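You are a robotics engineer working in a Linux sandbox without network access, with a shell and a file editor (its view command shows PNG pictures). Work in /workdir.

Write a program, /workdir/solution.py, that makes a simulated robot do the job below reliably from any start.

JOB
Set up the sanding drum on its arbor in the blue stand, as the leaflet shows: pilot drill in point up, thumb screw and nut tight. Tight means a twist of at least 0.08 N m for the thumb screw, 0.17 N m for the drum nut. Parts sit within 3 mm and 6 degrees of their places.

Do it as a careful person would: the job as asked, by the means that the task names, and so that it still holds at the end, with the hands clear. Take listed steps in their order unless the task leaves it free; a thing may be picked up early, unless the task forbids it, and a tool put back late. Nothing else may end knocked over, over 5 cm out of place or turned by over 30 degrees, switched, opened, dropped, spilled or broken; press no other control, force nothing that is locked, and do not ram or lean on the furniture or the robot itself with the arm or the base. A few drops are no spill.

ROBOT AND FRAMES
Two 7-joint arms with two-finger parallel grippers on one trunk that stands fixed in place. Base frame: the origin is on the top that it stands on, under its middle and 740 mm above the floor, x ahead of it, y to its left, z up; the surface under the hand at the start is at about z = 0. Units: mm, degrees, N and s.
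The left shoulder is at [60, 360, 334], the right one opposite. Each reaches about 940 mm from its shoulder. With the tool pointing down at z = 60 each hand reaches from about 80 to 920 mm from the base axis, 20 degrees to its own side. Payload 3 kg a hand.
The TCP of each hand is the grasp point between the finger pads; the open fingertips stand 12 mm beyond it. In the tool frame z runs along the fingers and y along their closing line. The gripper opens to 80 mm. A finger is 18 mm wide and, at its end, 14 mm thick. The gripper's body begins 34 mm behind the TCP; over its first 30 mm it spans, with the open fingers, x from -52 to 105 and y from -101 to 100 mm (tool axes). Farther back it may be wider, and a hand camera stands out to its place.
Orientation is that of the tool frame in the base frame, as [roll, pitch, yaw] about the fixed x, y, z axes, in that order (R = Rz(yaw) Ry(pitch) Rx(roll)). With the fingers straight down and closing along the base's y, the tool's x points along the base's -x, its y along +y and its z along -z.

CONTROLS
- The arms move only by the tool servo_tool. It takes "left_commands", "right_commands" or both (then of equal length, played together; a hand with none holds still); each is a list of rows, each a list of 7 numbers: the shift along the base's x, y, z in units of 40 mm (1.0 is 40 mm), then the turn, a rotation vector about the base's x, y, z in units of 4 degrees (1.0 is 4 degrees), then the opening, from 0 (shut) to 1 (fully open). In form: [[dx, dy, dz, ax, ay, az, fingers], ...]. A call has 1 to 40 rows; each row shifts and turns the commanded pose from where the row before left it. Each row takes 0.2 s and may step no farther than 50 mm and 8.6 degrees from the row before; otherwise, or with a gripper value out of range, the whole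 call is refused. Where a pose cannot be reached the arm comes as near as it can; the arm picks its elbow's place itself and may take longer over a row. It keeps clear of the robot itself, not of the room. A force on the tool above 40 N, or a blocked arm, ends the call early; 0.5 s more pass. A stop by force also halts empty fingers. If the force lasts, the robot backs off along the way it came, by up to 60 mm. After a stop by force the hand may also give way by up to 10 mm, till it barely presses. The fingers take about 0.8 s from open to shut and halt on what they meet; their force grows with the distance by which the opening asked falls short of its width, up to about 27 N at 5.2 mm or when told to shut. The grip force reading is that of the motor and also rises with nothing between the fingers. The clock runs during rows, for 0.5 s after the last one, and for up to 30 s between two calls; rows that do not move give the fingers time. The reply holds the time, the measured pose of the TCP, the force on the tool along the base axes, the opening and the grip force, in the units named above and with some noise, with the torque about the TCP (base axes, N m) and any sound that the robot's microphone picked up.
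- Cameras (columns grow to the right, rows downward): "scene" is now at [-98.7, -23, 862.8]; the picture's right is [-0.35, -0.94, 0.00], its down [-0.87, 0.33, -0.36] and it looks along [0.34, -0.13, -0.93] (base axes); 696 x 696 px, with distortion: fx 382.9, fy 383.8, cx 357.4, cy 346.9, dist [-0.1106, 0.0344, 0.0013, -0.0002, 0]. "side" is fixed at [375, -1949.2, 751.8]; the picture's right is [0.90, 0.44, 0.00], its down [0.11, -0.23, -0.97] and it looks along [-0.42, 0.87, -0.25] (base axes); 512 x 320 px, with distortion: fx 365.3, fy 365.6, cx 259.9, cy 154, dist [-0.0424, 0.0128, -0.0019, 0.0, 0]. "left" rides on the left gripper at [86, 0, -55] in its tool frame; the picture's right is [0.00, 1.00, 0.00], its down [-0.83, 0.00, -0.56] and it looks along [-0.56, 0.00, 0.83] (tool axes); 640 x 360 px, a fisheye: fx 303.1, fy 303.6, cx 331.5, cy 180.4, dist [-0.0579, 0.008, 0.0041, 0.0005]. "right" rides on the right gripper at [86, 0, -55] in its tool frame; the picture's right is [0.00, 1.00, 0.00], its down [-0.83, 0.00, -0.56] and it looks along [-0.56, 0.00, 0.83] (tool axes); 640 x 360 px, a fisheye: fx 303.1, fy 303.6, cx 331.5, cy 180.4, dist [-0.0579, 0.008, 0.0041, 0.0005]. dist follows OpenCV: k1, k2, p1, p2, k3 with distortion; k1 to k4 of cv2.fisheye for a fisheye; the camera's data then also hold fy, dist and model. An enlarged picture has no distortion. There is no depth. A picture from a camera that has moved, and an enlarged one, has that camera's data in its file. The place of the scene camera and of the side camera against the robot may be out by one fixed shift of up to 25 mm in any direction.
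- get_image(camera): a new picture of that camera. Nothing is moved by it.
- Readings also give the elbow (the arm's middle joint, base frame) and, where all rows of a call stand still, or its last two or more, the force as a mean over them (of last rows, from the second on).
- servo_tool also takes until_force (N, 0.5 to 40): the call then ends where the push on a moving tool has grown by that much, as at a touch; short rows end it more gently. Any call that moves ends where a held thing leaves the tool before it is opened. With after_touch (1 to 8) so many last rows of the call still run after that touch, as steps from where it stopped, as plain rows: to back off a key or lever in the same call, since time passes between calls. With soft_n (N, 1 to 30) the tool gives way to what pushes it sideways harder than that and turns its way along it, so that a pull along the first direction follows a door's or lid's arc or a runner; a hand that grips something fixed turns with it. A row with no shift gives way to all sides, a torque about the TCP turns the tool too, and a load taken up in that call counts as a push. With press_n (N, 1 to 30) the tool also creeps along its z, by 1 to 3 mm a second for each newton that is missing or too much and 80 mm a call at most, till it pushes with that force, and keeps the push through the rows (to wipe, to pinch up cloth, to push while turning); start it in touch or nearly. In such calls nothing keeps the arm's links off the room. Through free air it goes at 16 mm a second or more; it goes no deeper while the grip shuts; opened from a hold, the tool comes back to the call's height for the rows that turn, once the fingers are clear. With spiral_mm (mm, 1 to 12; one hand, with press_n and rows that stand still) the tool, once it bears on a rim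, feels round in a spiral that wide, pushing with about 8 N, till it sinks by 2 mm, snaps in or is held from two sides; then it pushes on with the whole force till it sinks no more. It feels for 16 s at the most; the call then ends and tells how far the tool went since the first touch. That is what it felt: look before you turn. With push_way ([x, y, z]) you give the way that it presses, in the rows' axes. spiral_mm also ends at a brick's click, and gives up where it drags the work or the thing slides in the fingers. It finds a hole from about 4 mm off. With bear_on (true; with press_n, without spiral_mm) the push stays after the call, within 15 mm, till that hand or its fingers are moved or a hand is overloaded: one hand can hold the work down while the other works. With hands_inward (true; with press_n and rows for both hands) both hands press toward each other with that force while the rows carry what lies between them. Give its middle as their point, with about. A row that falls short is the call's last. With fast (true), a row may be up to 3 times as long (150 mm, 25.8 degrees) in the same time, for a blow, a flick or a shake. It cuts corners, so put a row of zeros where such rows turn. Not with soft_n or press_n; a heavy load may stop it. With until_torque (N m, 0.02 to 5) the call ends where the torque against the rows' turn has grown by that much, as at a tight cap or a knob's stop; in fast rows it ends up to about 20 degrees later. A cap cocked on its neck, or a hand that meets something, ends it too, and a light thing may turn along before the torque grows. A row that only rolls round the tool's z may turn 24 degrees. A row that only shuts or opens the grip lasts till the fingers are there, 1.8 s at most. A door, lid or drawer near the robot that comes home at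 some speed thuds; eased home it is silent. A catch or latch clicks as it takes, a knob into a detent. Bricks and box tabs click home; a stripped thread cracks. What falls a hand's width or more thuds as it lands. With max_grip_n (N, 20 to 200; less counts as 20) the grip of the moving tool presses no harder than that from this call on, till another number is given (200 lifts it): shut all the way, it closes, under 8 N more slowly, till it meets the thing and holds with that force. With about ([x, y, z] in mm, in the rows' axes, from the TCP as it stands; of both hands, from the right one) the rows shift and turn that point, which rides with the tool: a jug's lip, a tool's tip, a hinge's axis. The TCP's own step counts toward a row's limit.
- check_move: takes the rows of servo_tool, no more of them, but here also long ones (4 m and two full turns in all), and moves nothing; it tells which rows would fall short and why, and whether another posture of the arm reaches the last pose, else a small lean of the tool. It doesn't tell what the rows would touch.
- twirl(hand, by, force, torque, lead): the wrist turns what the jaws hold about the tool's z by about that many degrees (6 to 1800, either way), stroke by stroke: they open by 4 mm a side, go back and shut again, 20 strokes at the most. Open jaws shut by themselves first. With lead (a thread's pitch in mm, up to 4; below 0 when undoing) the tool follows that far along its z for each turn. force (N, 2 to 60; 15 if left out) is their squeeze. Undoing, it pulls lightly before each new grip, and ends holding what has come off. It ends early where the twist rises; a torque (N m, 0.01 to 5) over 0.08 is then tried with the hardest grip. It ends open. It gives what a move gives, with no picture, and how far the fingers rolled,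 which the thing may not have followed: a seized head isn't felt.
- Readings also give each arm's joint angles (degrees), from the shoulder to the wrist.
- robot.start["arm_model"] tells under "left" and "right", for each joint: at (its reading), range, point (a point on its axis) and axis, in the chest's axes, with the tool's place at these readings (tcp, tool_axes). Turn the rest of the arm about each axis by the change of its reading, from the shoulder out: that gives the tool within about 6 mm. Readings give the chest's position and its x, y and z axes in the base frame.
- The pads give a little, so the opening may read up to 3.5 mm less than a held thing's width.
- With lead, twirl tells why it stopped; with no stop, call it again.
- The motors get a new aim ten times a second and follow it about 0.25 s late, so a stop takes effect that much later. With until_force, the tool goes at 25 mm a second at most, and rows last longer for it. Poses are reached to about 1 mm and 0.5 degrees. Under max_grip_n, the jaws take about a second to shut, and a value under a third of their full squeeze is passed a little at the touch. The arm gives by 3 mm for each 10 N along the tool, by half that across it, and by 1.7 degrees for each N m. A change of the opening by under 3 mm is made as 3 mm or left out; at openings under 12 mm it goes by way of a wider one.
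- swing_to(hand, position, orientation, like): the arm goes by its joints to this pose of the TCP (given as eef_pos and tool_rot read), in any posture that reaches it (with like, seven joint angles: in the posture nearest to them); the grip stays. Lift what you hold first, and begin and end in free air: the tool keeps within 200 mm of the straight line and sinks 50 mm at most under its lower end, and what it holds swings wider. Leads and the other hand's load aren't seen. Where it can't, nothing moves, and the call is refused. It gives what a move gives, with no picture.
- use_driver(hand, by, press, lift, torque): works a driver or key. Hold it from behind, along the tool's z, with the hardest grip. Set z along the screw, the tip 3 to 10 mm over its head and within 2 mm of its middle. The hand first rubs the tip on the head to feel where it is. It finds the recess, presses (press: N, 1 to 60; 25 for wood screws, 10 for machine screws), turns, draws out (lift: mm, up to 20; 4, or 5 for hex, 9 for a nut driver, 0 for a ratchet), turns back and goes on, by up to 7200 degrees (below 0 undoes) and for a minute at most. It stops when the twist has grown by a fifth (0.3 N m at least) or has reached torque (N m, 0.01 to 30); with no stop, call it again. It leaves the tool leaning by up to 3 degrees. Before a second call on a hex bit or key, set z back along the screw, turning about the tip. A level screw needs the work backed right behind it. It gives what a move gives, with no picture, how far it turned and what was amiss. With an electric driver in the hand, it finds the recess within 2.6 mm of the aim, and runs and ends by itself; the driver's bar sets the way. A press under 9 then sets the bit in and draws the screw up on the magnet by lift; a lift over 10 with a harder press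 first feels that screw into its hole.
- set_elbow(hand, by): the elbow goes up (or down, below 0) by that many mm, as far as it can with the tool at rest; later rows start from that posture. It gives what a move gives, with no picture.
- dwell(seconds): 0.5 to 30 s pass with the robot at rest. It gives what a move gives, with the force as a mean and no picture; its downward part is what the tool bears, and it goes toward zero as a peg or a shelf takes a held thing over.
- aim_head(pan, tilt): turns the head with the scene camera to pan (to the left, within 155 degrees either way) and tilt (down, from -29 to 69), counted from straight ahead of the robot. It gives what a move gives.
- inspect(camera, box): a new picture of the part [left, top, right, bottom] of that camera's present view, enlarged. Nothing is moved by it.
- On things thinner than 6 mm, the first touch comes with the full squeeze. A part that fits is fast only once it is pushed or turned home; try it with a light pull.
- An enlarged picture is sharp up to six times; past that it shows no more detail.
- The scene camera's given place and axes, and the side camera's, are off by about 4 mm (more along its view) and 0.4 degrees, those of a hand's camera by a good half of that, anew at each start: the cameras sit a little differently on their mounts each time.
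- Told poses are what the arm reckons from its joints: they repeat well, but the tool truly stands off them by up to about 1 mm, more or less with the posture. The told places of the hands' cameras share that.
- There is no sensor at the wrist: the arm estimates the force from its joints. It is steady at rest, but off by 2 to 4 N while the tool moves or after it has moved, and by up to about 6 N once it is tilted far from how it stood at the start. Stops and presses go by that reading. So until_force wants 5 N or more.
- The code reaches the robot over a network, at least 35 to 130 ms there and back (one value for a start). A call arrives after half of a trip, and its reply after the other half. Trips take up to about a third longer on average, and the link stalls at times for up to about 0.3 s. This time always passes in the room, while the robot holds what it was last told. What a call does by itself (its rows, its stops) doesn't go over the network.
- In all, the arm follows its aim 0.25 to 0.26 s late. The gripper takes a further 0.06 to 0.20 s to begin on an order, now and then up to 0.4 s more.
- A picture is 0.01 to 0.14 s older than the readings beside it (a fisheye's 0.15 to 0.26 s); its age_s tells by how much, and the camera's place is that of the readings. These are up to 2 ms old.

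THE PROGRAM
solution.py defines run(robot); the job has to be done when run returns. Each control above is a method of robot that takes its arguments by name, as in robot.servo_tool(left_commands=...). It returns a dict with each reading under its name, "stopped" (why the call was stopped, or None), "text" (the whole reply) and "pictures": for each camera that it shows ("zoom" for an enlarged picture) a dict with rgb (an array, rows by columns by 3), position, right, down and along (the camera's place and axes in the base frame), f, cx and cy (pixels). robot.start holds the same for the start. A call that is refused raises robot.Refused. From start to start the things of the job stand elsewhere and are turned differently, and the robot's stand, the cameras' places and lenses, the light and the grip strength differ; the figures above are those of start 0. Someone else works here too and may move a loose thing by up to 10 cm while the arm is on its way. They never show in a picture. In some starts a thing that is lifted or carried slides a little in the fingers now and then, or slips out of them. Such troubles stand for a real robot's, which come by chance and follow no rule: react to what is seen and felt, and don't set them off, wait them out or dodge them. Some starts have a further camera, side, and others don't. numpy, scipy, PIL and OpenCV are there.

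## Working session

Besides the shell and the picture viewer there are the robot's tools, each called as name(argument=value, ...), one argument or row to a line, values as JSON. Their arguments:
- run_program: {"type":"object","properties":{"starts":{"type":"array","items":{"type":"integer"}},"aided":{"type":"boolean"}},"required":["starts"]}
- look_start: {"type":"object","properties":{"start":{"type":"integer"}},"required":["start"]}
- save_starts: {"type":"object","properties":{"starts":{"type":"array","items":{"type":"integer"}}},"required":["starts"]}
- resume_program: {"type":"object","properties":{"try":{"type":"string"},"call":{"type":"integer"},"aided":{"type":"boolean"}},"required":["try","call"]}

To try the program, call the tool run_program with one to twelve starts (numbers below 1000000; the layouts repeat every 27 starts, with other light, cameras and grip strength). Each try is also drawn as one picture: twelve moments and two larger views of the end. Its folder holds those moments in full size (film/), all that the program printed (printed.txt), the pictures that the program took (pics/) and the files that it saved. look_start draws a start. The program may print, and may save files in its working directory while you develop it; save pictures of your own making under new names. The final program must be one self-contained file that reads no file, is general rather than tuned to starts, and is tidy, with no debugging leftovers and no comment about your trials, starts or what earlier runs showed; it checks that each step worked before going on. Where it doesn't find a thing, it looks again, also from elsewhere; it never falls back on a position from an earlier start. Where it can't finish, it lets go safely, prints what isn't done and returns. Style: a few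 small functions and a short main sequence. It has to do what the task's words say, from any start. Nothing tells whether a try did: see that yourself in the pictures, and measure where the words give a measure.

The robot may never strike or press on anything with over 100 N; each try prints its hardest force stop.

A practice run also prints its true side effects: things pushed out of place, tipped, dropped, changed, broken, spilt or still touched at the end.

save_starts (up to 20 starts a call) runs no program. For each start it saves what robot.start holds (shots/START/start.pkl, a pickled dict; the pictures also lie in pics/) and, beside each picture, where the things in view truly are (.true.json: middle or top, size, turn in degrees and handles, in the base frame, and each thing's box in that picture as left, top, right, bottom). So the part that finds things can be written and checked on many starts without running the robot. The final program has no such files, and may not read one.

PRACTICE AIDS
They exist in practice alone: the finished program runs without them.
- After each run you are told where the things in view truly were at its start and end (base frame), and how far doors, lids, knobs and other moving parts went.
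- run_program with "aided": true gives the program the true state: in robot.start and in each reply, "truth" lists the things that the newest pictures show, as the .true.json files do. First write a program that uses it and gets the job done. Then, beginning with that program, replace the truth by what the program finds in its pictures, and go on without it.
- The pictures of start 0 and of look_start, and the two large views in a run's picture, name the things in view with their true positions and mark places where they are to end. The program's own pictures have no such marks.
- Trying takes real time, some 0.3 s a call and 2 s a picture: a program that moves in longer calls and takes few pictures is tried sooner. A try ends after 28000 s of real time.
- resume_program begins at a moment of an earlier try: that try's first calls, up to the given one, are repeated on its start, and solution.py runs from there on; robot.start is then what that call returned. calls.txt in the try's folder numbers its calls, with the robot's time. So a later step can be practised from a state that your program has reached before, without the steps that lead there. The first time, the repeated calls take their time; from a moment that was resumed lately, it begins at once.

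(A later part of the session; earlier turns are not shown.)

```bash
cd /workdir && cat src/c_survey.py src/d_bench.py
```

```text
# ---------------------------------------------------------------- finding things on the bench

BENCH = np.stack(np.meshgrid(np.arange(-60.0, 800), np.arange(-800.0, 400), indexing="ij"), -1)

# For each shape: the circles (radius, height) that show from above, a circle on its face, and that face's least and
# greatest brightness, redness and yellowness against the bench.
STEEL, DARK = ([-0.6, -0.2, -0.25], [1, -0.02, -0.02]), ([-1.2, -0.2, -0.28], [-0.05, -0.02, -0.04])
BRASS = [-0.5, -0.15, 0.1], [1, 0.25, 0.9]
LOOKS = {STAND: ([(16.8, 85), (6, 85)], (12, 85), ([-0.6, -0.6, -0.6], [0.5, -0.17, -0.2])),
         ARBOR: ([(16.5, 58), (7.8, 109), (3.8, 109)], (13, 58), DARK),
         DRILL: ([], (2, 106), BRASS),
         SCREW: ([(8.8, 24)], (7.5, 24), BRASS),
         WIDE_WASHER: ([(23.2, 3), (8.6, 3)], (16, 3), STEEL),
         RING: ([(18.8, 10), (18.8, 3), (8.3, 10)], (14, 12), DARK),
         SLEEVE: ([(21.5, 36), (19.3, 36)], (20.4, 36), ([-1, 0.05, -0.15], [0.2, 0.7, 0.12])),
         BRASS_WASHER: ([(16.8, 3), (8.6, 3)], (12.7, 3), BRASS),
         NUT: ([(12.4, 10), (8.2, 10)], (10, 11), STEEL)}

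# For each shape: the heights at which it may stand, and the tilts and heights at which it may lie after a fall.
FLOORS = {STAND: (0,), ARBOR: (0, 8), SCREW: (22,), WIDE_WASHER: (0, 6, 12), RING: (0, 8), SLEEVE: (0, 8), BRASS_WASHER: (0, 6, 12),
          NUT: (0, 8)}
RESTS = {ARBOR: [(82, 0)], DRILL: [(90, 1), (72, 0)], SCREW: [*product((80, 180), (0, BLOCK_TOP))], RING: [(90, 0)], SLEEVE: [(90, 0)],
         NUT: [(90, 0)]}


def colours(rgb):
    """Log brightness, redness and yellowness."""
    r, g, b = np.moveaxis(np.log(rgb.astype(np.float32) + 4), -1, 0)
    return np.stack([(r + g + b) / 3, r - g, g - b], -1)


def sample(picture, pixels):
    return cv2.remap(picture, pixels.astype(np.float32), None, cv2.INTER_LINEAR, borderMode=cv2.BORDER_REPLICATE)


def colour_miss(colour, low, high):
    return norm((colour - np.clip(colour, low, high)) * [0.3, 1, 1])


def face(thing):
    """Points where a thing shows its colour from above."""
    shape, (radius, top) = thing.shape, LOOKS[thing.shape][1]
    circles = [(0.6 * radius, z) for z in np.linspace(shape.outside[0, 1] + 2, top - 2, 12)] if 50 < thing.tilt < 130 else [(radius, top)]
    return thing.p + np.concatenate([shape.rim(*circle)[:, :3] for circle in circles]) @ thing.R.T


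def stencil_mean(layer, points, weights=1):
    """For each cell of the bench: the layer's weighted mean over the points, counted from that cell."""
    reach = int(abs(points[:, :2]).max()) + 4
    stencil = np.zeros((2 * reach + 1,) * 2, np.float32)
    np.add.at(stencil, tuple(reach + points[:, :2].round().astype(int).T), weights / len(points))
    return cv2.filter2D(layer, -1, cv2.GaussianBlur(stencil, (0, 0), 0.8))


def peaks(score, least):
    cells = np.argwhere((score == maximum_filter(score, 17)) & (score > least))
    return map(tuple, cells[np.argsort(-score[tuple(cells.T)])[:25]])


def point_on_top(drill, views):
    """A lying drill with its ends the right way round: the flutes make the half toward the point uneven."""
    points, halves = drill.p + np.mgrid[-1:2:2, -1:2:2, 8:100].reshape(3, 4, -1).transpose(1, 2, 0) @ drill.R.T, np.zeros(2)
    for view in views:
        brightness = sample(colours(view.rgb)[..., 0], view.pixels(points))
        steps = abs(brightness[:, 4:] - brightness[:, :-4])
        halves += steps[:, :32].mean(), steps[:, -32:].mean()
    log('halves', halves)
    return drill if halves[1] > halves[0] else Thing(DRILL, drill.at(DRILL.height), drill.R @ turn(X, 180), drill.match)


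def rod_contrast(places, heights, view):
    """How much an upright rod of the drill's thickness at each place stands out from what is on both sides of it."""
    across = unit(np.cross(np.pad(places - view.origin[:2], [(0, 0), (0, 1)]), Z))[:, None]
    axes = np.pad(places, [(0, 0), (0, 1)])[:, None] + np.outer(heights, Z)
    picture = colours(cv2.blur(view.rgb, (3, 3))) * np.float32([0.3, 1, 1])
    left, *middle, right = (sample(picture, view.pixels(axes + offset * across)) for offset in (-4.5, -1.3, 1.3, 4.5))
    agreed = ((middle[0] - left) * (middle[1] - right)).sum(-1)
    return np.sqrt(np.maximum(agreed, 0)).clip(0, 0.3).mean(1)


def drill_near(point, views):
    """The upright rod that shows best within a hand's width of the point."""
    places = point[:2] + np.mgrid[-70:71:1.0, -70:71:1.0].reshape(2, -1).T
    contrast = np.prod([rod_contrast(places, range(40, 105, 4), view) for view in views], 0)
    log('rod', np.sqrt(contrast.max()), np.sqrt(contrast[norm(places - places[contrast.argmax()]) > 10].max()))
    drill = refit(Thing(DRILL, at_height(places[contrast.argmax()], DRILL_IN_BLOCK)), views)
    return Thing(DRILL, drill.p, drill.R, 2.4 * np.sqrt(contrast.max()))


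def laid_flat(views, z):
    """For each view: the part of the bench's grid that it covers at height z, its picture there, and where it holds."""
    plane = np.dstack([BENCH, np.full(BENCH.shape[:2], z)])
    for view in views:
        cells = 20 * np.argwhere(view.shows(plane[::20, ::20]))
        if len(cells):
            part = tuple(slice(max(low - 20, 0), high + 20) for low, high in zip(cells.min(0), cells.max(0)))
            yield part, sample(view.rgb, view.pixels(plane[part])), view.shows(plane[part])


def mosaic(views, z, measure, depth):
    total = np.zeros((*BENCH.shape[:2], depth + 1), np.float32)
    for part, rgb, seen in laid_flat(views, z):
        total[part] += np.dstack([measure(rgb), seen]) * seen[..., None]
    return total[..., :-1] / np.maximum(total[..., -1:], 1)


def opened(mask, size):
    return maximum_filter(minimum_filter(mask, size), size)


def columns(cells, height):
    """Points that fill upright columns from their tops down."""
    tops = np.c_[cells, height + np.zeros(len(cells))]
    return np.concatenate([tops[tops[:, 2] >= drop] - drop * Z for drop in range(0, 500, 25)])


class Survey:
    """Pictures of the bench from above, and the search for things in them."""

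    def __init__(self, views):
        self.views, self.layers = views, {}
        self.wood = np.median(mosaic(views, 0, colours, 3)[180:460, 400:900], (0, 1))

    def edges(self, z):
        if z not in self.layers:
            self.layers[z] = cv2.split(mosaic(self.views, z, lambda rgb: edge_field(rgb, 1), 2))
        return self.layers[z]

    def circles(self, radius, z):
        """How well a level circle at this height fits round each cell."""
        v, u = np.mgrid[-30:31, -30:31]
        band, angle = np.exp(-0.5 * ((np.hypot(u, v) - radius) / 0.8) ** 2), 2 * np.arctan2(v, u)
        return sum(cv2.filter2D(layer, -1, band * wave(angle) / band.sum()) for layer, wave in zip(self.edges(z), (np.cos, np.sin)))

    def outlines(self, thing, z):
        """How well the outline of a thing at the origin, as seen from straight above, fits round each cell."""
        points, along = thing.body.outline((900 * Z - thing.p) @ thing.R)
        points, along = thing.p + points @ thing.R.T, along @ thing.R.T
        angle = 2 * np.arctan2(along[:, 0], along[:, 1])
        return -sum(stencil_mean(layer, points, wave(angle)) for layer, wave in zip(self.edges(z), (np.cos, np.sin)))

    def off_colour(self, thing):
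        """How far the thing's face is from its shape's colour, in the view where it is nearest."""
        points, misses = face(thing), [9]
        for view in self.views:
            if view.shows(points).mean() > 0.7:
                u, v = view.pixels(points[view.shows(points)]).round().astype(int).T
                misses.append(np.percentile(colour_miss(colours(view.rgb[v, u]) - self.wood, *LOOKS[thing.shape][2]), 60))
        return min(misses)

    def showing(self, thing):
        return [view for view in self.views if view.shows(thing.at(thing.shape.height), 15)]

    def rated(self, guesses):
        """The first few guesses that have about the right colour, each fitted and rated."""
        found = [refit(thing, self.showing(thing)) for thing in [thing for thing in guesses if self.off_colour(thing) < 0.2][:6]]
        for thing in found:
            thing.match -= 2 * self.off_colour(thing)
        return found

    def search(self, shape):
        """The places where the shape seems to stand."""
        scores = np.array([np.mean([self.circles(r, floor + z) for r, z in LOOKS[shape][0]], 0) for floor in FLOORS[shape]])
        floors = np.array(FLOORS[shape])[scores.argmax(0)]
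        return self.rated(Thing(shape, at_height(BENCH[cell], floors[cell])) for cell in peaks(scores.max(0), 0.15))

    def fallen(self, shape, first):
        """The places where the shape seems to lie on its side, the best first; what the first survey showed too hardly counts."""
        found = []
        for tilt, floor in RESTS.get(shape, ()):
            z = round(lying(shape, floor * Z, 0, tilt).middle[2])
            now, then = (mosaic(survey.views, z, colours, 3) - survey.wood for survey in (self, first))
            new = colour_miss(now, minimum_filter(then, (11, 11, 1)), maximum_filter(then, (11, 11, 1))) > 0.025
            new &= then[..., 0] > -first.wood[0]
            coloured = np.float32((colour_miss(now, *LOOKS[shape][2]) < 0.04) * (0.1 + 0.9 * new))
            best, yaws = np.zeros((2, *coloured.shape))
            for yaw in np.arange(0, 360, 160 / shape.size):
                thing = lying(shape, floor * Z, yaw, tilt)
                score = self.outlines(thing, z) * stencil_mean(coloured, face(thing))
                yaws[score > best], best = yaw, np.maximum(best, score)
            found += [lying(shape, at_height(BENCH[cell], floor), yaws[cell], tilt, best[cell]) for cell in peaks(best, 0.1)]
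        return sorted(found, key=lambda thing: -thing.match)

    def obstacles(self, front):
        """Points on whatever lies on the wood, and in the leaflets and the wall that rise somewhere beyond x = front."""
        wood, x = np.zeros(BENCH.shape[:2], bool), BENCH[..., 0]
        for part, rgb, seen in laid_flat(self.views, 0):
            wood[part] |= seen & (norm((colours(cv2.blur(rgb, (3, 3))) - self.wood)[..., 1:]) < 0.075)
        low = opened(~wood, 5)
        wood = opened(~low, 21)
        height = np.minimum(2 * np.maximum.accumulate(opened(~wood & (x > front), (35, 75))).cumsum(0), 270)
        height[x > x[opened(wood, 61)].max()] = 475
        tall = (height > 0) & (BENCH % 15 == 0).all(-1)
        return columns(BENCH[low & (BENCH % 4 == 0).all(-1)], 12), columns(BENCH[tall], height[tall])
# ---------------------------------------------------------------- the bench, and getting about over it

PARTS = [ARBOR, DRILL, SCREW, WIDE_WASHER, RING, RING, RING, SLEEVE, BRASS_WASHER, NUT]
ROBOT = np.concatenate([Thing(Shape("right arm", [(88, 0), (88, 400)]), SHOULDER - 12 * X).skin()[::5],
                        Thing(Shape("left arm", [(88, 0), (88, 200), (140, 250), (140, 650)]), SHOULDER * [0.8, -1, 1]).skin()[::5],
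                        Thing(Shape("post", [(55, 0), (55, 500)]), np.zeros(3)).skin()[::5]])


def hand_boxes(opening):
    """The least and greatest x, |y| and z of a finger's tip and root, the gripper's body, the camera and the wrist."""
    y = opening / 2
    return np.array([[[-9, y, -10], [9, y + 14, 12]], [[-11, y, -35], [11, y + 25, -10]], [[-22, 0, -155], [22, 101, -35]],
                     [[-52, 0, -110], [112, 18, -42]], [[-50, 0, -270], [50, 50, -103]]])


def gaps(points, p, R, boxes):
    """How far each of the hand's boxes is from the nearest of the points."""
    local = (points[norm(points - (p - 110 * R[:, 2])) < 210] - p) @ R
    local[:, 1] = abs(local[:, 1])
    low, high = boxes.transpose(1, 0, 2)[:, :, None]
    return norm(np.maximum(np.maximum(low - local, local - high), 0)).min(1, initial=99)


def arm_gap(points, p, R, wrist, forearm):
    """How far the wrist and the forearm are from the bench, and from the nearest of the points that are not on their own arm."""
    side = unit(np.cross(p - wrist, R[:, 2]))
    balls = wrist + np.array([65 * side, -65 * side, 0 * side, -90 * forearm, -180 * forearm])
    near = points[(points[:, :2].max(1) > 150) & (norm(points - wrist) < 270)]
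    return min(norm(near[:, None] - balls).min(initial=999), balls[:, 2].min()) - 58


def headroom(p, R, boxes):
    """How far those of the hand's boxes are above the bench."""
    return p[2] + ((boxes[..., ::2] * R[2, ::2]).min(1).sum(1) - boxes[:, 1, 1] * abs(R[2, 1])).min()


def risk(poses, points, opening, passing=False):
    """Nought for poses that are easy to reach and well clear of the points, infinite for impossible ones.

    At work the fingers may come close to things; in passing they have to keep well away, and have nothing between them."""
    boxes, worst = hand_boxes(opening), 0
    boxes[:2, 0, 1] *= not passing
    for p, R in poses:
        wrist, forearm, joints = posture(p, R)
        if strain(joints) == np.inf or passing and headroom(p, R, boxes) < 40:
            return np.inf
        room = min(*gaps(points, p, R, boxes) + np.array([8, 8, 0, 0, 0]) * (not passing), headroom(p, R, boxes[2:]) + 5,
                   arm_gap(points, p, R, wrist, forearm))
        if room < 8.5:
            return np.inf
        worst = max(worst, strain(joints) + max(25 - room, 0) / 3)
    return worst


def safer_way(start, end, points, opening, step=40):
    """The corners of the safer of the way round the upper corner and the straight one, and its risk."""
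    corner = (at_height(start[0], end[0][2]), start[1]) if end[0][2] > start[0][2] else (at_height(end[0], start[0][2]), end[1])
    ways = [start, corner, end], [start, end]
    risks = [risk(through(way, step), points, opening) for way in ways]
    best = int(risks[1] + 0.5 < risks[0])
    return ways[best], risks[best]


def levelled(thing, height, tilt):
    """The thing set flat on the bench, if it was seen within that height and tilt of being so."""
    if thing.fallen and abs(thing.lowest) < height and abs(thing.tilt - 90) < tilt:
        return lying(thing.shape, at_height(thing.middle, 0), bearing(thing.R[:, 2]), 90, thing.match)
    if abs(thing.p[2]) < height and thing.tilt < tilt:
        return Thing(thing.shape, at_height(thing.p, 0), turn(Z, bearing(thing.R[:, 0])), thing.match)
    return thing


class Bench:
    """Knows where the stand, the parts and the obstacles are, and takes the hand safely among them.

    A part is loose, then placed (let go at its goal, but not checked yet), and then mounted."""

    def __init__(self, hand):
        self.hand, self.loose, self.placed, self.mounted, self.decoys, self.tried = hand, [], None, [], [], []
        self.stand, self.low, self.block, self.fixed = None, np.zeros((0, 3)), np.zeros((0, 3)), ROBOT
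        self.lanes, self.first_survey, self.homes, self.hole_seen = cycle([(360, -625), (320, -675), (390, -585)]), None, {}, False

    def imagine(self, without):
        """The bench as it would be without some things."""
        other = copy(self)
        other.loose, other.mounted = ([thing for thing in things if thing not in without] for things in (self.loose, self.mounted))
        other.stand, other.placed = (None if thing in without else thing for thing in (self.stand, self.placed))
        return other

    def assembly(self):
        return [thing for thing in (self.stand, *self.mounted, self.placed) if thing]

    def obstacles(self, without=()):
        things = self.assembly() + self.loose
        return np.concatenate([self.fixed, self.block] + [thing.skin() for thing in things if thing not in without])

    def go(self, p, R):
        """Takes the hand to a pose: directly where that is wide open, else high over everything."""
        hand, points = self.hand, self.obstacles()
        way, width = [(hand.p, hand.R), (p, R)], max(hand.width, hand.opening)
        if headroom(p, R, hand_boxes(width)[2:]) < 5:
            raise Failed("the hand would touch the bench")
        if hand.held or abs(hand.joints[2]) > 100 or risk(through(way, 13), points, width, passing=True) > 3.7:
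            self.follow(through(safer_way(way[0], self.overhead(*way[0]), points, hand.width, 13)[0]), rest=0)
            self.cross(*self.overhead(p, R))
            way = safer_way((hand.p, hand.R), (p, R), points, hand.width, 13)[0]
        self.follow(through(way))
        log('short', hand.p - p, rotvec(R @ hand.R.T), posture(p, R)[2]) if not hand.is_at(p, R, 4) else 0
        if not hand.is_at(p, R, 15):
            raise Failed("the arm does not reach its aim")

    def cross(self, p, R):
        """Swings the arm into an easy posture at a pose overhead; where it finds no way, it goes by stages."""
        hand = self.hand
        for stages in ([], [], [0.5], [0, 0.33, 0.67, 1]):
            rolls = [posture(*pose)[2][6] for pose in ((hand.p, hand.R), (p, R))]
            spots = [self.overhead(hand.p + share * (p - hand.p), down(0))[0] + 50 * Z for share in stages]
            poses = [(spot, down(bearing(spot - SHOULDER) - np.interp(share, (0, 1), rolls))) for spot, share in zip(spots, stages)]
            try:
                for pose in (*poses, (p, R)):
                    if stopped := hand.note(swing(hand.robot, "right", *pose, posture(*pose)[2])):
                        raise Failed(stopped)
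                return
            except hand.robot.Refused:
                log('REFUSED', stages, hand.p, p, posture(p, R)[2])
                with suppress(hand.robot.Refused):
                    hand.note(hand.robot.set_elbow(hand="right", by=200))
        raise Failed("the arm finds no way to its aim")

    def overhead(self, p, R):
        """A pose high over the bench, near the given one, that is easy to reach."""
        outward = np.array([max(p[0], 220), p[1], 0]) - SHOULDER
        height = 295 + (max(self.hand.held.p[2] - 15, 0) if self.hand.held else 0)
        spots = [at_height(SHOULDER + unit(outward) * (np.clip(norm(outward), 300, 440) + more), height) for more in range(0, 121, 40)]
        return min(spots, key=lambda spot: max(strain(posture(spot, R)[2]), 0.5)), R

    def follow(self, poses, **options):
        if stopped := self.hand.play(poses, **options):
            raise Failed(stopped)

    def view(self, point, radius, others=(), apart=42, slope=58, side=None):
        """A picture of the point from about that slope, and from that side or one well apart from those of the other views."""
        hand, choices, points = self.hand, [], self.obstacles()
        around = points[norm((points - point)[:, :2]) > max(25, radius - 15)] - point
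        around = around[norm(around) < 150]
        for yaw, lean, offset in product(range(0, 360, 20), range(-15, 50, 15), ((0, 0, 95), (0, 0, 150), (0, 0, 220), (-70, 0, 55))):
            R, distance = down(yaw, lean), norm(offset - hand.eye)
            p = point - R @ offset
            sight = unit(p + R @ hand.eye - point)
            nearest = min([apart] + [angle_between(sight, view.origin - point) for view in others])
            hidden = ((around @ sight > 10) & (norm(np.cross(around, sight)) < 12)).any()
            wish = (apart - nearest) / 4 + abs(90 - angle_between(sight, Z) - slope) / 6 + max(distance / 40, radius / 4 - distance / 12)
            wish += 0 if side is None else angle_between(sight * [1, 1, 0], side) / 4
            choices.append((wish + 10 * hidden + norm(rotvec(R @ hand.R.T)) / 90, p, R))
        best, width = (np.inf,), max(hand.width, hand.opening)
        for cost, p, R in sorted(choices, key=lambda choice: choice[0]):
            cost += 3 * risk([(p, R)], points, width, passing=True) if cost < best[0] else 0
            cost += safer_way((p, R), self.overhead(p, R), points, width)[1] if cost < best[0] else 0
            best = min(best, (cost, p, R), key=lambda choice: choice[0])
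        if best[0] == np.inf:
            raise Failed("there is no room to look")
        self.go(*best[1:])
        return hand.look(point, radius)

    def views(self, point, radius, slope=58):
        first = self.view(point, radius, slope=slope)
        return [first, self.view(point, radius, [first], slope=slope)]

    def survey(self):
        """Looks the whole bench over, and notes the obstacles and the parts that are not mounted yet."""
        hand, views, (x, first) = self.hand, [], next(self.lanes)
        for y in range(first, first + 801, 160):
            self.go(np.array([x, y, 375.0]), down(90, 10))
            middle = hand.lens["cx"], hand.lens["cy"]
            views += [hand.enlarge(middle, box) for box in ([-0.73, -0.55, 0.035, 0.215], [-0.035, -0.55, 0.73, 0.215])]
        if not self.stand:
            self.find_stand(Survey(views))
            for view in views:
                view.correct(hand.mount)
        survey = Survey(views)
        self.low, tall = survey.obstacles(self.stand.p[0] + 110)
        self.fixed = np.concatenate([ROBOT, tall])
        self.find_parts(survey)
        self.first_survey = self.first_survey or survey

    def find_stand(self, survey):
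        """Finds the stand, and learns from six views of it how the camera sits on its mount."""
        for stand in sorted(survey.search(STAND), key=lambda thing: -thing.match)[:2]:
            top, views = at_height(stand.p, STAND.height), []
            lean = np.interp(norm(at_height(top, 0) - SHOULDER), (190, 250), (35, 20))
            for roll, distance in ((-100, 70), (-100, 150), (0, 150), (0, 70), (100, 70), (100, 150)):
                R = down(bearing(top - SHOULDER), lean) @ turn(Z, roll)
                self.go(top - distance * R[:, 2], R)
                views.append(self.hand.look(top, 26))
            stand = max((fit(Thing(STAND, at_height(top, 0), turn(Z, yaw)), views[:1], [3, 3, 3, 0, 0, 8]) for yaw in (-110, -90, -70)),
                        key=lambda thing: thing.match)
            stands = [fit(Thing(STAND, at_height(top, 0), stand.R), [view], [3, 3, 3, 0, 0, 2]) for view in views]
            log('stands', [round(one.match, 2) for one in stands], bearing(stand.R[:, 0]))
            if np.median([one.match for one in stands]) > 0.3:
                self.hand.mount, place = camera_mount(views, stands)
                self.stand = Thing(STAND, place, turn(Z, np.median([wrap(bearing(one.R[:, 0]) + 90, 60) for one in stands]) - 90))
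                log('stand', self.stand, self.hand.mount)
                return
        raise Failed("the stand was not found")

    def find_parts(self, survey):
        found = [refit(thing, survey.showing(thing)) for thing in self.loose if thing.shape is not DRILL]
        self.loose = []
        self.adopt([thing for shape in FLOORS if self.lacks(shape) for thing in survey.search(shape)] + found)
        for screw in self.all(SCREW) * self.lacks(DRILL):
            self.find_drill(screw)
        for shape in filter(self.lacks, RESTS if self.first_survey else ()):
            guesses = list(filter(self.is_likely, survey.fallen(shape, self.first_survey)))
            self.adopt(survey.rated(thing for thing in guesses if thing.match > 0.6 * guesses[0].match))

    def is_likely(self, thing):
        """Whether a part could be there: near its place in the block, or round the stand; a fallen one on the bench or the block."""
        to_fixed, to_block = (norm((points - thing.middle)[:, :2]).min(initial=99) for points in (self.fixed, self.block))
        if thing.fallen:
            fits = to_fixed > 12 and (thing.lowest < 22 or to_block < 5)
        else:
            fits = thing.p[2] > -6 and norm(thing.p - self.homes.get(thing.shape, thing.p)) < 110
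        return fits and (abs(thing.middle - self.stand.p) < 430).all()

    def adopt(self, found):
        """Takes the best of the things found for the parts that are lacking."""
        for thing in sorted(filter(self.is_likely, found), key=lambda thing: -thing.match):
            rivals = [other for other in self.loose if other.shape is not BRASS_WASHER or thing.shape is not RING] + [self.stand]
            rivals = rivals * (not thing.fallen) + [one for one in self.decoys if (one.shape, one.fallen) == (thing.shape, thing.fallen)]
            vacant = all(norm((thing.middle - other.middle)[:2]) > 12 for other in rivals)
            least = 0.3 if thing.fallen else 0.68 if thing.shape is SCREW and self.homes else 0.45
            if vacant and thing.match > least and self.lacks(thing.shape):
                self.loose.append(levelled(thing, 3.5, 7))
                for height in range(0, int(thing.shape.height) if thing.fallen else 1, 4):
                    self.low = self.low[norm((self.low - thing.at(height))[:, :2]) > thing.shape.radius + 5]
                log('found', thing)

    def find_drill(self, screw):
        """The drill stands in the same block as the thumb screw, and hardly shows from above."""
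        around, wary = np.mgrid[-75:76:10, -75:76:10].reshape(2, -1).T, self.imagine(without=())
        wary.block = columns(screw.p[:2] + around[norm(around) < 75], 112)
        self.adopt([drill_near(screw.p, wary.views(at_height(screw.p, 65), 90, slope=50))])
        for drill in self.all(DRILL):
            along = turn(Z, bearing(drill.p - screw.p))[:2, :2]
            self.block = columns(drill.p[:2] + np.mgrid[-70:71:5, -20:21:5].reshape(2, -1).T @ along.T, BLOCK_TOP)
            self.homes = self.homes or {DRILL: drill.p, SCREW: screw.p}

    def lacks(self, shape):
        return len(self.all(shape)) < PARTS[len(self.mounted):].count(shape)

    def all(self, shape):
        return [thing for thing in self.loose if thing.shape is shape]
```

```bash
cd /workdir && cat src/e_handling.py
```

```text
# ---------------------------------------------------------------- picking up and putting down

# For each shape: its width between the pads, and how far above its bottom the fingertips go.
HOLDS = {ARBOR: (16, 90), DRILL: (6, 79), SCREW: (18, 14.6), WIDE_WASHER: (46.8, 0.4), RING: (37.6, 2), SLEEVE: (43, 26),
         BRASS_WASHER: (34, 0.4), NUT: (23.8, 3), FINGERTIPS: (13, 0)}
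PAD = np.mgrid[-9:10, 0:1, -6:13].reshape(3, -1).T
YAWS, LEANS = np.arange(0, 360, 10), (0, 10, -10, 20, -20, 25, 30, 35, 40, 45, 50)

# For things that have fallen: the hand's leans, the tilt at which the long ones lie, and how far up their axes they may be held.
TIPPING = -25, -20, -10, 0, 10, 20, 30, 40, 45
RESTING_TILT, GRIP_POINTS = {ARBOR: 82, DRILL: 90, SCREW: 66}, {ARBOR: (74, 95), DRILL: (60, 90, 20), SCREW: (23, 12)}


def opening_for(shape):
    return HOLDS[shape][0] + 11


def held_at(shape, yaw, lean):
    """The shape in the tool's frame, when the fingers come at it with that yaw and lean."""
    R = down(yaw, lean)
    pad = PAD @ R.T
    lift = HOLDS[shape][1] - pad[:, 2].min()
    touching = pad[pad[:, 2] + lift < shape.height]
    return Thing(shape, np.zeros(3)).within(at_height(-touching.mean(0), lift), R)


def held_across(thing, height, yaw, lean):
    """A fallen thing in the tool's frame, when the fingers come with that yaw and lean at the point so far up its axis."""
    R, point = down(yaw, lean), thing.at(height)
    pad = PAD @ R.T
    lift = max(max(1.05 * thing.lowest, 0) + 0.4 - pad[:, 2].min(), point[2] - pad[:, 2].mean())
    touching = pad[abs(pad[:, 2] + lift - point[2]) < 5]
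    return thing.within(at_height(point - touching.mean(0), lift), R)


def tool_for(held, thing, height=0):
    """The tool's pose that has the held shape so high over the thing's place."""
    R = thing.R @ held.R.T
    return thing.p + height * thing.up - R @ held.p, R


def opening_over(thing, held):
    """The opening for going down on a thing, which may lie askew between the fingers if it has fallen."""
    if not thing.fallen:
        return opening_for(thing.shape)
    p, R = tool_for(held, thing)
    x, y, _ = ((thing.skin() - p) @ R).T
    return 2 * abs(y[abs(x) < 13]).max() + 9


def hover(held, thing, gap):
    """The pose from which the fingers go down to the thing; close to the arm's base they come along their own line."""
    p, R = tool_for(held, thing)
    slant = np.interp(norm((p - SHOULDER)[:2]), (200, 260), (1, 0)) * (thing.shape not in IN_BLOCK and thing.p[2] < 20)
    depth = 2 * thing.shape.radius if thing.fallen else thing.shape.height - HOLDS[thing.shape][1]
    return p + (depth + gap) * unit((1 - slant) * thing.up - slant * R[:, 2]), R


def pick_risk(bench, thing, held, points):
    p, R = tool_for(held, thing)
    opening, above = opening_over(thing, held), hover(held, thing, 42)
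    boxes, close = hand_boxes(opening), risk([(p, R), hover(held, thing, 20), above], points, opening)
    if headroom(p, R, boxes[:1]) < -0.2 or close == np.inf:
        return np.inf
    clutter = np.maximum(5 - gaps(bench.low, p, R, boxes), 0) @ [1, 0, 3, 3, 3]
    tried = sum(norm(rotvec(R @ other.T)) < 25 for other in bench.tried)
    return clutter + 4 * tried + max(close, safer_way(above, bench.overhead(*above), points, opening)[1])


def lookout(held, goal, height):
    """A pose beside the goal from which the camera sees it steeply, past the held thing."""
    p, R = tool_for(held, goal, height)
    aside = max(86 * norm(R[:2, 0]) - 55 * R[2, 0] - 35, 28)
    return p - aside * np.cross(goal.R[:, 2], R[:, 1]) * goal.R[2, 2], R


def place_risks(bench, held, goal, stroke=0):
    """The risk of putting the held shape at the goal, for each way round; stroke is how far it must be free to turn."""
    points = bench.obstacles(without=bench.assembly() if goal.p[2] > 30 else ())
    risks = [risk([tool_for(held, goal.spun(yaw)), tool_for(held, goal.spun(yaw), 50), lookout(held, goal.spun(yaw), 95)], points,
                  opening_for(held.shape)) for yaw in YAWS]
    return maximum_filter(risks, stroke // 10 + 1, mode="wrap")


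def plan_grip(bench, thing, goal, spin_costs=0, stroke=0):
    """The hold that is safest for both picking the thing up and putting it at the goal, or None; and its cost."""
    best, points = (None, np.inf), bench.obstacles(without=[thing])
    for lean in LEANS:
        if abs(lean) / 4 < best[1]:
            places = place_risks(bench.imagine(without=[thing]), held_at(thing.shape, 0, lean), goal, stroke)
            for yaw in range(0, 360, 5):
                held = held_at(thing.shape, yaw, lean)
                askew = (0, 3, 9, np.inf)[abs(yaw % 60 - 30) // 10] if thing.shape is NUT else 0
                cost = abs(lean) / 4 + askew + (np.roll(places, -yaw // 10) + spin_costs).min()
                if cost < best[1]:
                    cost += pick_risk(bench, thing, held, points) + norm(rotvec(tool_for(held, thing)[1] @ bench.hand.R.T)) / 360
                    best = min(best, (held, cost), key=lambda choice: choice[1])
    log('plan', thing.shape.name, best[1], best[0] and angle_between(best[0].R[:, 2], -Z))
    return best


def laying_lean(held):
    """The hand's lean for laying a thing down, a long one flat and a short one upright, and how many degrees then lack."""
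    lean, tilt = bearing([-held.R[2, 2], held.R[0, 2]]), RESTING_TILT.get(held.shape, 0)
    wishes = wrap(lean + np.array([-tilt, tilt]), 360 if tilt else 180)
    leans = np.clip(wishes, TIPPING[0], TIPPING[-1])
    return min(zip(leans, abs(wishes - leans)), key=lambda choice: choice[1])


def plan_rescue(bench, thing):
    """The hold on a fallen thing with which the hand can best stand it up again, or else take it into the open; or None."""
    shape, points, others = thing.shape, bench.obstacles(without=[thing]), bench.imagine(without=[thing])
    best, goal, skews = (None, np.inf), spot_for(bench, shape), range(0, 91 if shape is SCREW else 51, 10)
    for skew, height, lean, side in product(skews, GRIP_POINTS.get(shape, [shape.height / 2]), TIPPING, (0, 180)):
        square = held_across(thing, height, bearing(thing.R[:, 2]) + side, lean)
        for sign in (1, -1):
            held = held_across(thing, height, bearing(thing.R[:, 2]) + side + sign * skew, lean)
            cost = laying_lean(held if thing.tilt > 150 else square)[1] + skew * (thing.tilt < 150) / 2
            cost += pick_risk(bench, thing, held, points) if cost < best[1] else 0
            if cost < best[1] and shape in RESTING_TILT:
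                cost += 50 if skew and shape is SCREW else min(place_risks(others, square, goal).min(), 50)
            best = min(best, (held, cost), key=lambda choice: choice[1])
    log('rescue', shape.name, best[1], best[0] and bearing([-best[0].R[2, 2], best[0].R[0, 2]]), best[0] and best[0].R[1, 2], best[0] and best[0].p)
    return best[0]


def examine(bench, thing):
    """Looks closely at a loose thing from two sides and corrects its pose."""
    views = bench.views(thing.at((0.5 if thing.fallen else 0.7) * thing.shape.height), 14 + thing.body.size)
    seen = refit(thing, views)
    log('examined', seen)
    if seen.match < (0.35 if thing.fallen or thing.shape is SCREW else 0.22):
        bench.decoys.append(thing)
        raise Failed(f"the {thing.shape.name} is not where it was seen")
    if (flat := levelled(seen, 1.5, 3)) is not seen:
        seen = fit(flat, views, [0.5, 0.5, 0, 0, 0, 0.5 * seen.fallen])
    if seen.shape is DRILL and seen.fallen:
        seen = point_on_top(seen, views)
    thing.p, thing.R, thing.match = seen.p, seen.R, seen.match


def take_hold(bench, thing, held):
    """Goes over the thing, looks once more, and shuts the fingers on it."""
    hand, shape = bench.hand, thing.shape
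    bench.tried.append(tool_for(held, thing)[1])
    hand.opening = opening_over(thing, held)
    bench.go(*hover(held, thing, 42))
    bench.follow(line((hand.p, hand.R), hover(held, thing, 20), 15))
    view = hand.look(thing.at(0.7 * shape.height), 12 + shape.size)
    seen = fit(thing, [view], [1, 1, 0, 0, 0, 0], np.eye(3) if thing.fallen else thing.R)
    log('last look', seen, seen.match / (thing.match + 1e-3), seen.p - thing.p)
    if seen.match < 0.45 * thing.match and thing in bench.loose:
        raise Failed(f"the {shape.name} has moved")
    if norm(seen.p - thing.p) < 2:
        seen.p = (seen.p + thing.p) / 2
    hand.settle(*hover(held, seen, 6))
    to_touch = 2 * (seen.middle[2] < 3.1)
    for _ in range(2):
        short = hand.feel_to(*tool_for(held, seen, -to_touch)) - to_touch
        log('short', short)
        if short < 2:
            break
    else:
        raise Failed(f"something is in the fingers' way at the {shape.name}")
    if to_touch or short > 0.7:
        hand.move(hand.p + 0.7 * seen.up)
    hand.grip(0, 20 if shape in (RING, SLEEVE) else 200)
    hand.held, hand.seen = seen.within(hand.p, hand.R), None
    if is_square(hand):
        hand.held = squared(hand.held, Z @ hand.R * (50 < seen.tilt < 150 and seen.fallen))
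    log('gripped', hand.width, hand.held.p)
    check_hold(hand)


def squared(held, vertical):
    """The held thing as flat pads leave it: midway between them, turned about that axis to lie along them, the nut by its flats."""
    held = held.moved(np.zeros(3), turn(vertical, -wrap(bearing([np.cross(Y, vertical) @ held.R[:, 2], held.R[1, 2]]), 180)))
    held.p[1] = 0
    return held.spun(wrap(bearing(Y @ held.R), 60) * (held.shape is NUT))


def pick(bench, thing, held):
    hand = bench.hand
    take_hold(bench, thing, held)
    bench.loose.remove(thing)
    origin = hand.held.moved(hand.p, hand.R)
    if thing.shape in IN_BLOCK and not thing.fallen:
        bench.homes[thing.shape] = origin.p
    bench.follow(line((hand.p, hand.R), hover(held, origin, 30), 12))
    check_grip(hand)


def is_square(hand):
    """Whether the fingers lie flat on what they hold; the nut or a fallen knob may be caught by its corners."""
    return hand.width < HOLDS[hand.held.shape][0] + 1.2


def check_grip(hand):
    shape = hand.held.shape
    if not -5 < hand.width - HOLDS[shape][0] < {NUT: 4.5, SCREW: 9}.get(shape, 1.2):
        hand.held = None
        raise Failed(f"the {shape.name} is not between the fingers")


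def check_hold(hand):
    """Looks how the thing sits between the fingers, and takes in any clear change since the last look."""
    check_grip(hand)
    before, shape = hand.seen or hand.held, hand.held.shape
    thing, middle = before.moved(hand.p, hand.R), 0.5 * shape.height
    view = hand.look(hand.held.moved(hand.p, hand.R).at(middle), 12 + shape.size)
    tilt = 0.5 if shape.height > 50 else 2
    near, far = (fit(thing, [view], [doubt, 0.3, 1.5 * doubt, 0.3, tilt * doubt, 0], hand.R) for doubt in (0.6, 2.5))
    seen = (far if far.match > near.match + 0.06 else near).within(hand.p, hand.R)
    shift, angle = seen.at(middle) - before.at(middle), angle_between(seen.R[:, 2], before.R[:, 2])
    change = max(norm(np.cross(shift, unit(before.at(middle) - hand.eye))) / 0.8, angle / (0.7 + tilt))
    if seen.match < 0.15:
        return
    if change > (1 if hand.seen else 2) and shape is not DRILL:
        hand.held = Thing(shape, hand.held.p + seen.p - before.p, seen.R @ before.R.T @ hand.held.R, seen.match)
    if change > 1 or not hand.seen:
        hand.seen = seen
    log('in hand', hand.held.moved(hand.p, hand.R), 'change', change, shift, angle, near.match, far.match, 'w', hand.width, hand)


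def gap_to(hand, goal):
    """How far the held thing still is from its goal, along the goal's axis."""
    return (hand.held.moved(hand.p, hand.R).p - goal.p) @ goal.R[:, 2]


def slide_in(hand, goal, height=0, slack=2, twists=()):
    """Brings the held thing down to that height over its goal; where it catches, tries the twists and then a spiral."""
    axis = goal.R[:, 2]
    press = dict(rest=4, press_n=7, push_way=(-axis).tolist())
    hand.feel_to(*tool_for(hand.held, goal, height))
    log('slid', gap_to(hand, goal) - height)
    for angle in (*twists, None):
        caught = gap_to(hand, goal)
        if caught < height + slack:
            break
        if angle:
            hand.move(*tool_for(hand.held, goal.spun(angle), caught), **press)
        else:
            hand.play([], spiral_mm=3, **press)
        if height + slack < gap_to(hand, goal) < caught - 1.5:
            hand.feel_to(hand.p + (height - gap_to(hand, goal)) * axis)
        log('twisted', angle, gap_to(hand, goal) - height)
    check_grip(hand)
    return gap_to(hand, goal) < height + slack


def let_go(bench):
    """Opens the fingers and draws them back."""
    hand = bench.hand
    held, thing = hand.held, hand.held.moved(hand.p, hand.R)
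    hand.grip(max(opening_for(held.shape), hand.width + 8))
    hand.held = None
    bench.follow(line((hand.p, hand.R), hover(held, thing, 45), 15))


def free_spots(bench):
    """The clearest places on the bench within easy reach, out of the way of the hand that turns the thumb screw; the best first."""
    cells = BENCH[::12, ::12].reshape(-1, 2)
    x, y = (cells - bench.stand.p[:2]).T
    aside = ((abs(x) > 140) | (y > 0) | (y < -240)) & (np.hypot(x, y) > 190) & (np.hypot(x, y) < 400)
    cells = cells[aside & (abs(norm(cells - SHOULDER[:2]) - 440) < 120) & (cells[:, 0] > 150)]
    points = np.concatenate([bench.low, bench.obstacles()])
    near, tall = (cKDTree(some[:, :2]).query(cells)[0] for some in (points, points[points[:, 2] > 50]))
    room, spots = np.minimum(near, 0.4 * tall), []
    enough = 0.6 * room.max()
    while room.max() >= enough:
        spots.append(at_height(cells[room.argmax()], 0))
        room[norm(cells - spots[-1][:2]) < 70] = -1
    return spots


def spot_for(bench, shape):
    """Just over the place where a part can be put down."""
    return Thing(shape, 4 * Z + (bench.homes[shape] if shape in IN_BLOCK else free_spots(bench)[0]))


def lay_down(bench):
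    """Lays the held thing on a free spot, turned so that it is easy to pick up and stand up again."""
    hand, shape, points = bench.hand, bench.hand.held.shape, bench.obstacles()
    best, boxes, lean = (np.inf,), hand_boxes(opening_for(shape)), laying_lean(hand.held)[0]
    for share, (rank, spot), yaw in product((1, 0.7, 0), enumerate(free_spots(bench)), YAWS):
        cost, R = rank + 40 * (1 - share), down(yaw, share * lean)
        thing = hand.held.moved(np.zeros(3), R)
        p = spot - at_height(thing.middle, min(thing.lowest, headroom(0 * Z, R, boxes[:1]) - 1))
        thing = lying(shape, spot, bearing(thing.R[:, 2]), RESTING_TILT.get(shape, 0))
        if cost < best[0]:
            cost += risk([(p, R), (p + 45 * Z, R)], points, opening_for(shape)) + 3 * max(5 - gaps(bench.low, p, R, boxes).min(), 0)
        if cost < best[0] and thing.fallen:
            again = held_across(thing, GRIP_POINTS[shape][0], bearing(thing.R[:, 2]) + 180, TIPPING[0])
            cost += min(pick_risk(bench, thing, again, points), 20)
        best = min(best, (cost, p, R, thing), key=lambda choice: choice[0])
    if best[0] == np.inf:
        raise Failed(f"there is no room to lay the {shape.name} down")
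    _, p, R, thing = best
    bench.go(p + 45 * Z, R)
    hand.move(p + 15 * Z, R, step=15)
    hand.feel_to(p, R)
    check_grip(hand)
    let_go(bench)
    bench.loose.append(thing)
    log('laid down', thing, best[0])


def put_down(bench):
    """Stands the held thing on a free spot, or back in the block; where that does not work, lays it down."""
    hand, in_block = bench.hand, bench.hand.held.shape in IN_BLOCK
    goal = spot_for(bench, hand.held.shape)
    risks = place_risks(bench, hand.held, goal) + 0.1 * (YAWS > 0)
    if risks.min() < np.inf and is_square(hand):
        goal = goal.spun(YAWS[risks.argmin()])
        bench.go(*tool_for(hand.held, goal, 45))
        check_hold(hand)
        hand.settle(*tool_for(hand.held, goal, BLOCK_TOP + 6 - goal.p[2] if in_block else 11))
        if slide_in(hand, goal, -7, 10 if in_block else 20):
            let_go(bench)
            bench.loose.append(goal.moved(-4 * Z))
            log('put down', goal)
            return
        hand.move(*tool_for(hand.held, goal, 45), step=15)
    lay_down(bench)


def set_aside(bench, thing):
    examine(bench, thing)
    held = plan_rescue(bench, thing) if thing.fallen else plan_grip(bench, thing, spot_for(bench, thing.shape))[0]
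    if not held:
        raise Failed(f"the {thing.shape.name} cannot be gripped")
    pick(bench, thing, held)
    put_down(bench)


def is_threaded(bench):
    """Whether the held thing is round the drill or the spindle, so that lifting it might pull the arbor out of the stand."""
    thing = bench.hand.held.moved(bench.hand.p, bench.hand.R)
    return bool(bench.mounted) and thing.shape not in IN_BLOCK and norm((thing.p - bench.stand.p)[:2]) < 8 and thing.p[2] < 195


def back_off(bench):
    """After a mishap: draws the hand back, and puts down what comes with it."""
    hand = bench.hand
    for _ in range(3):
        with suppress(Failed):
            if hand.held:
                check_grip(hand)
                if is_threaded(bench) or bench.placed and hand.feel_to(hand.p + 60 * (hand.R @ hand.held.R)[:, 2]) > 55:
                    return let_go(bench)
                bench.placed = None
                return put_down(bench)
    hand.grip(max(hand.width + 10, 30))
    hand.held = None
    hand.feel_to(hand.p + 40 * unit(Z * -hand.R[2, 2] - 0.3 * hand.R[:, 2]))
```

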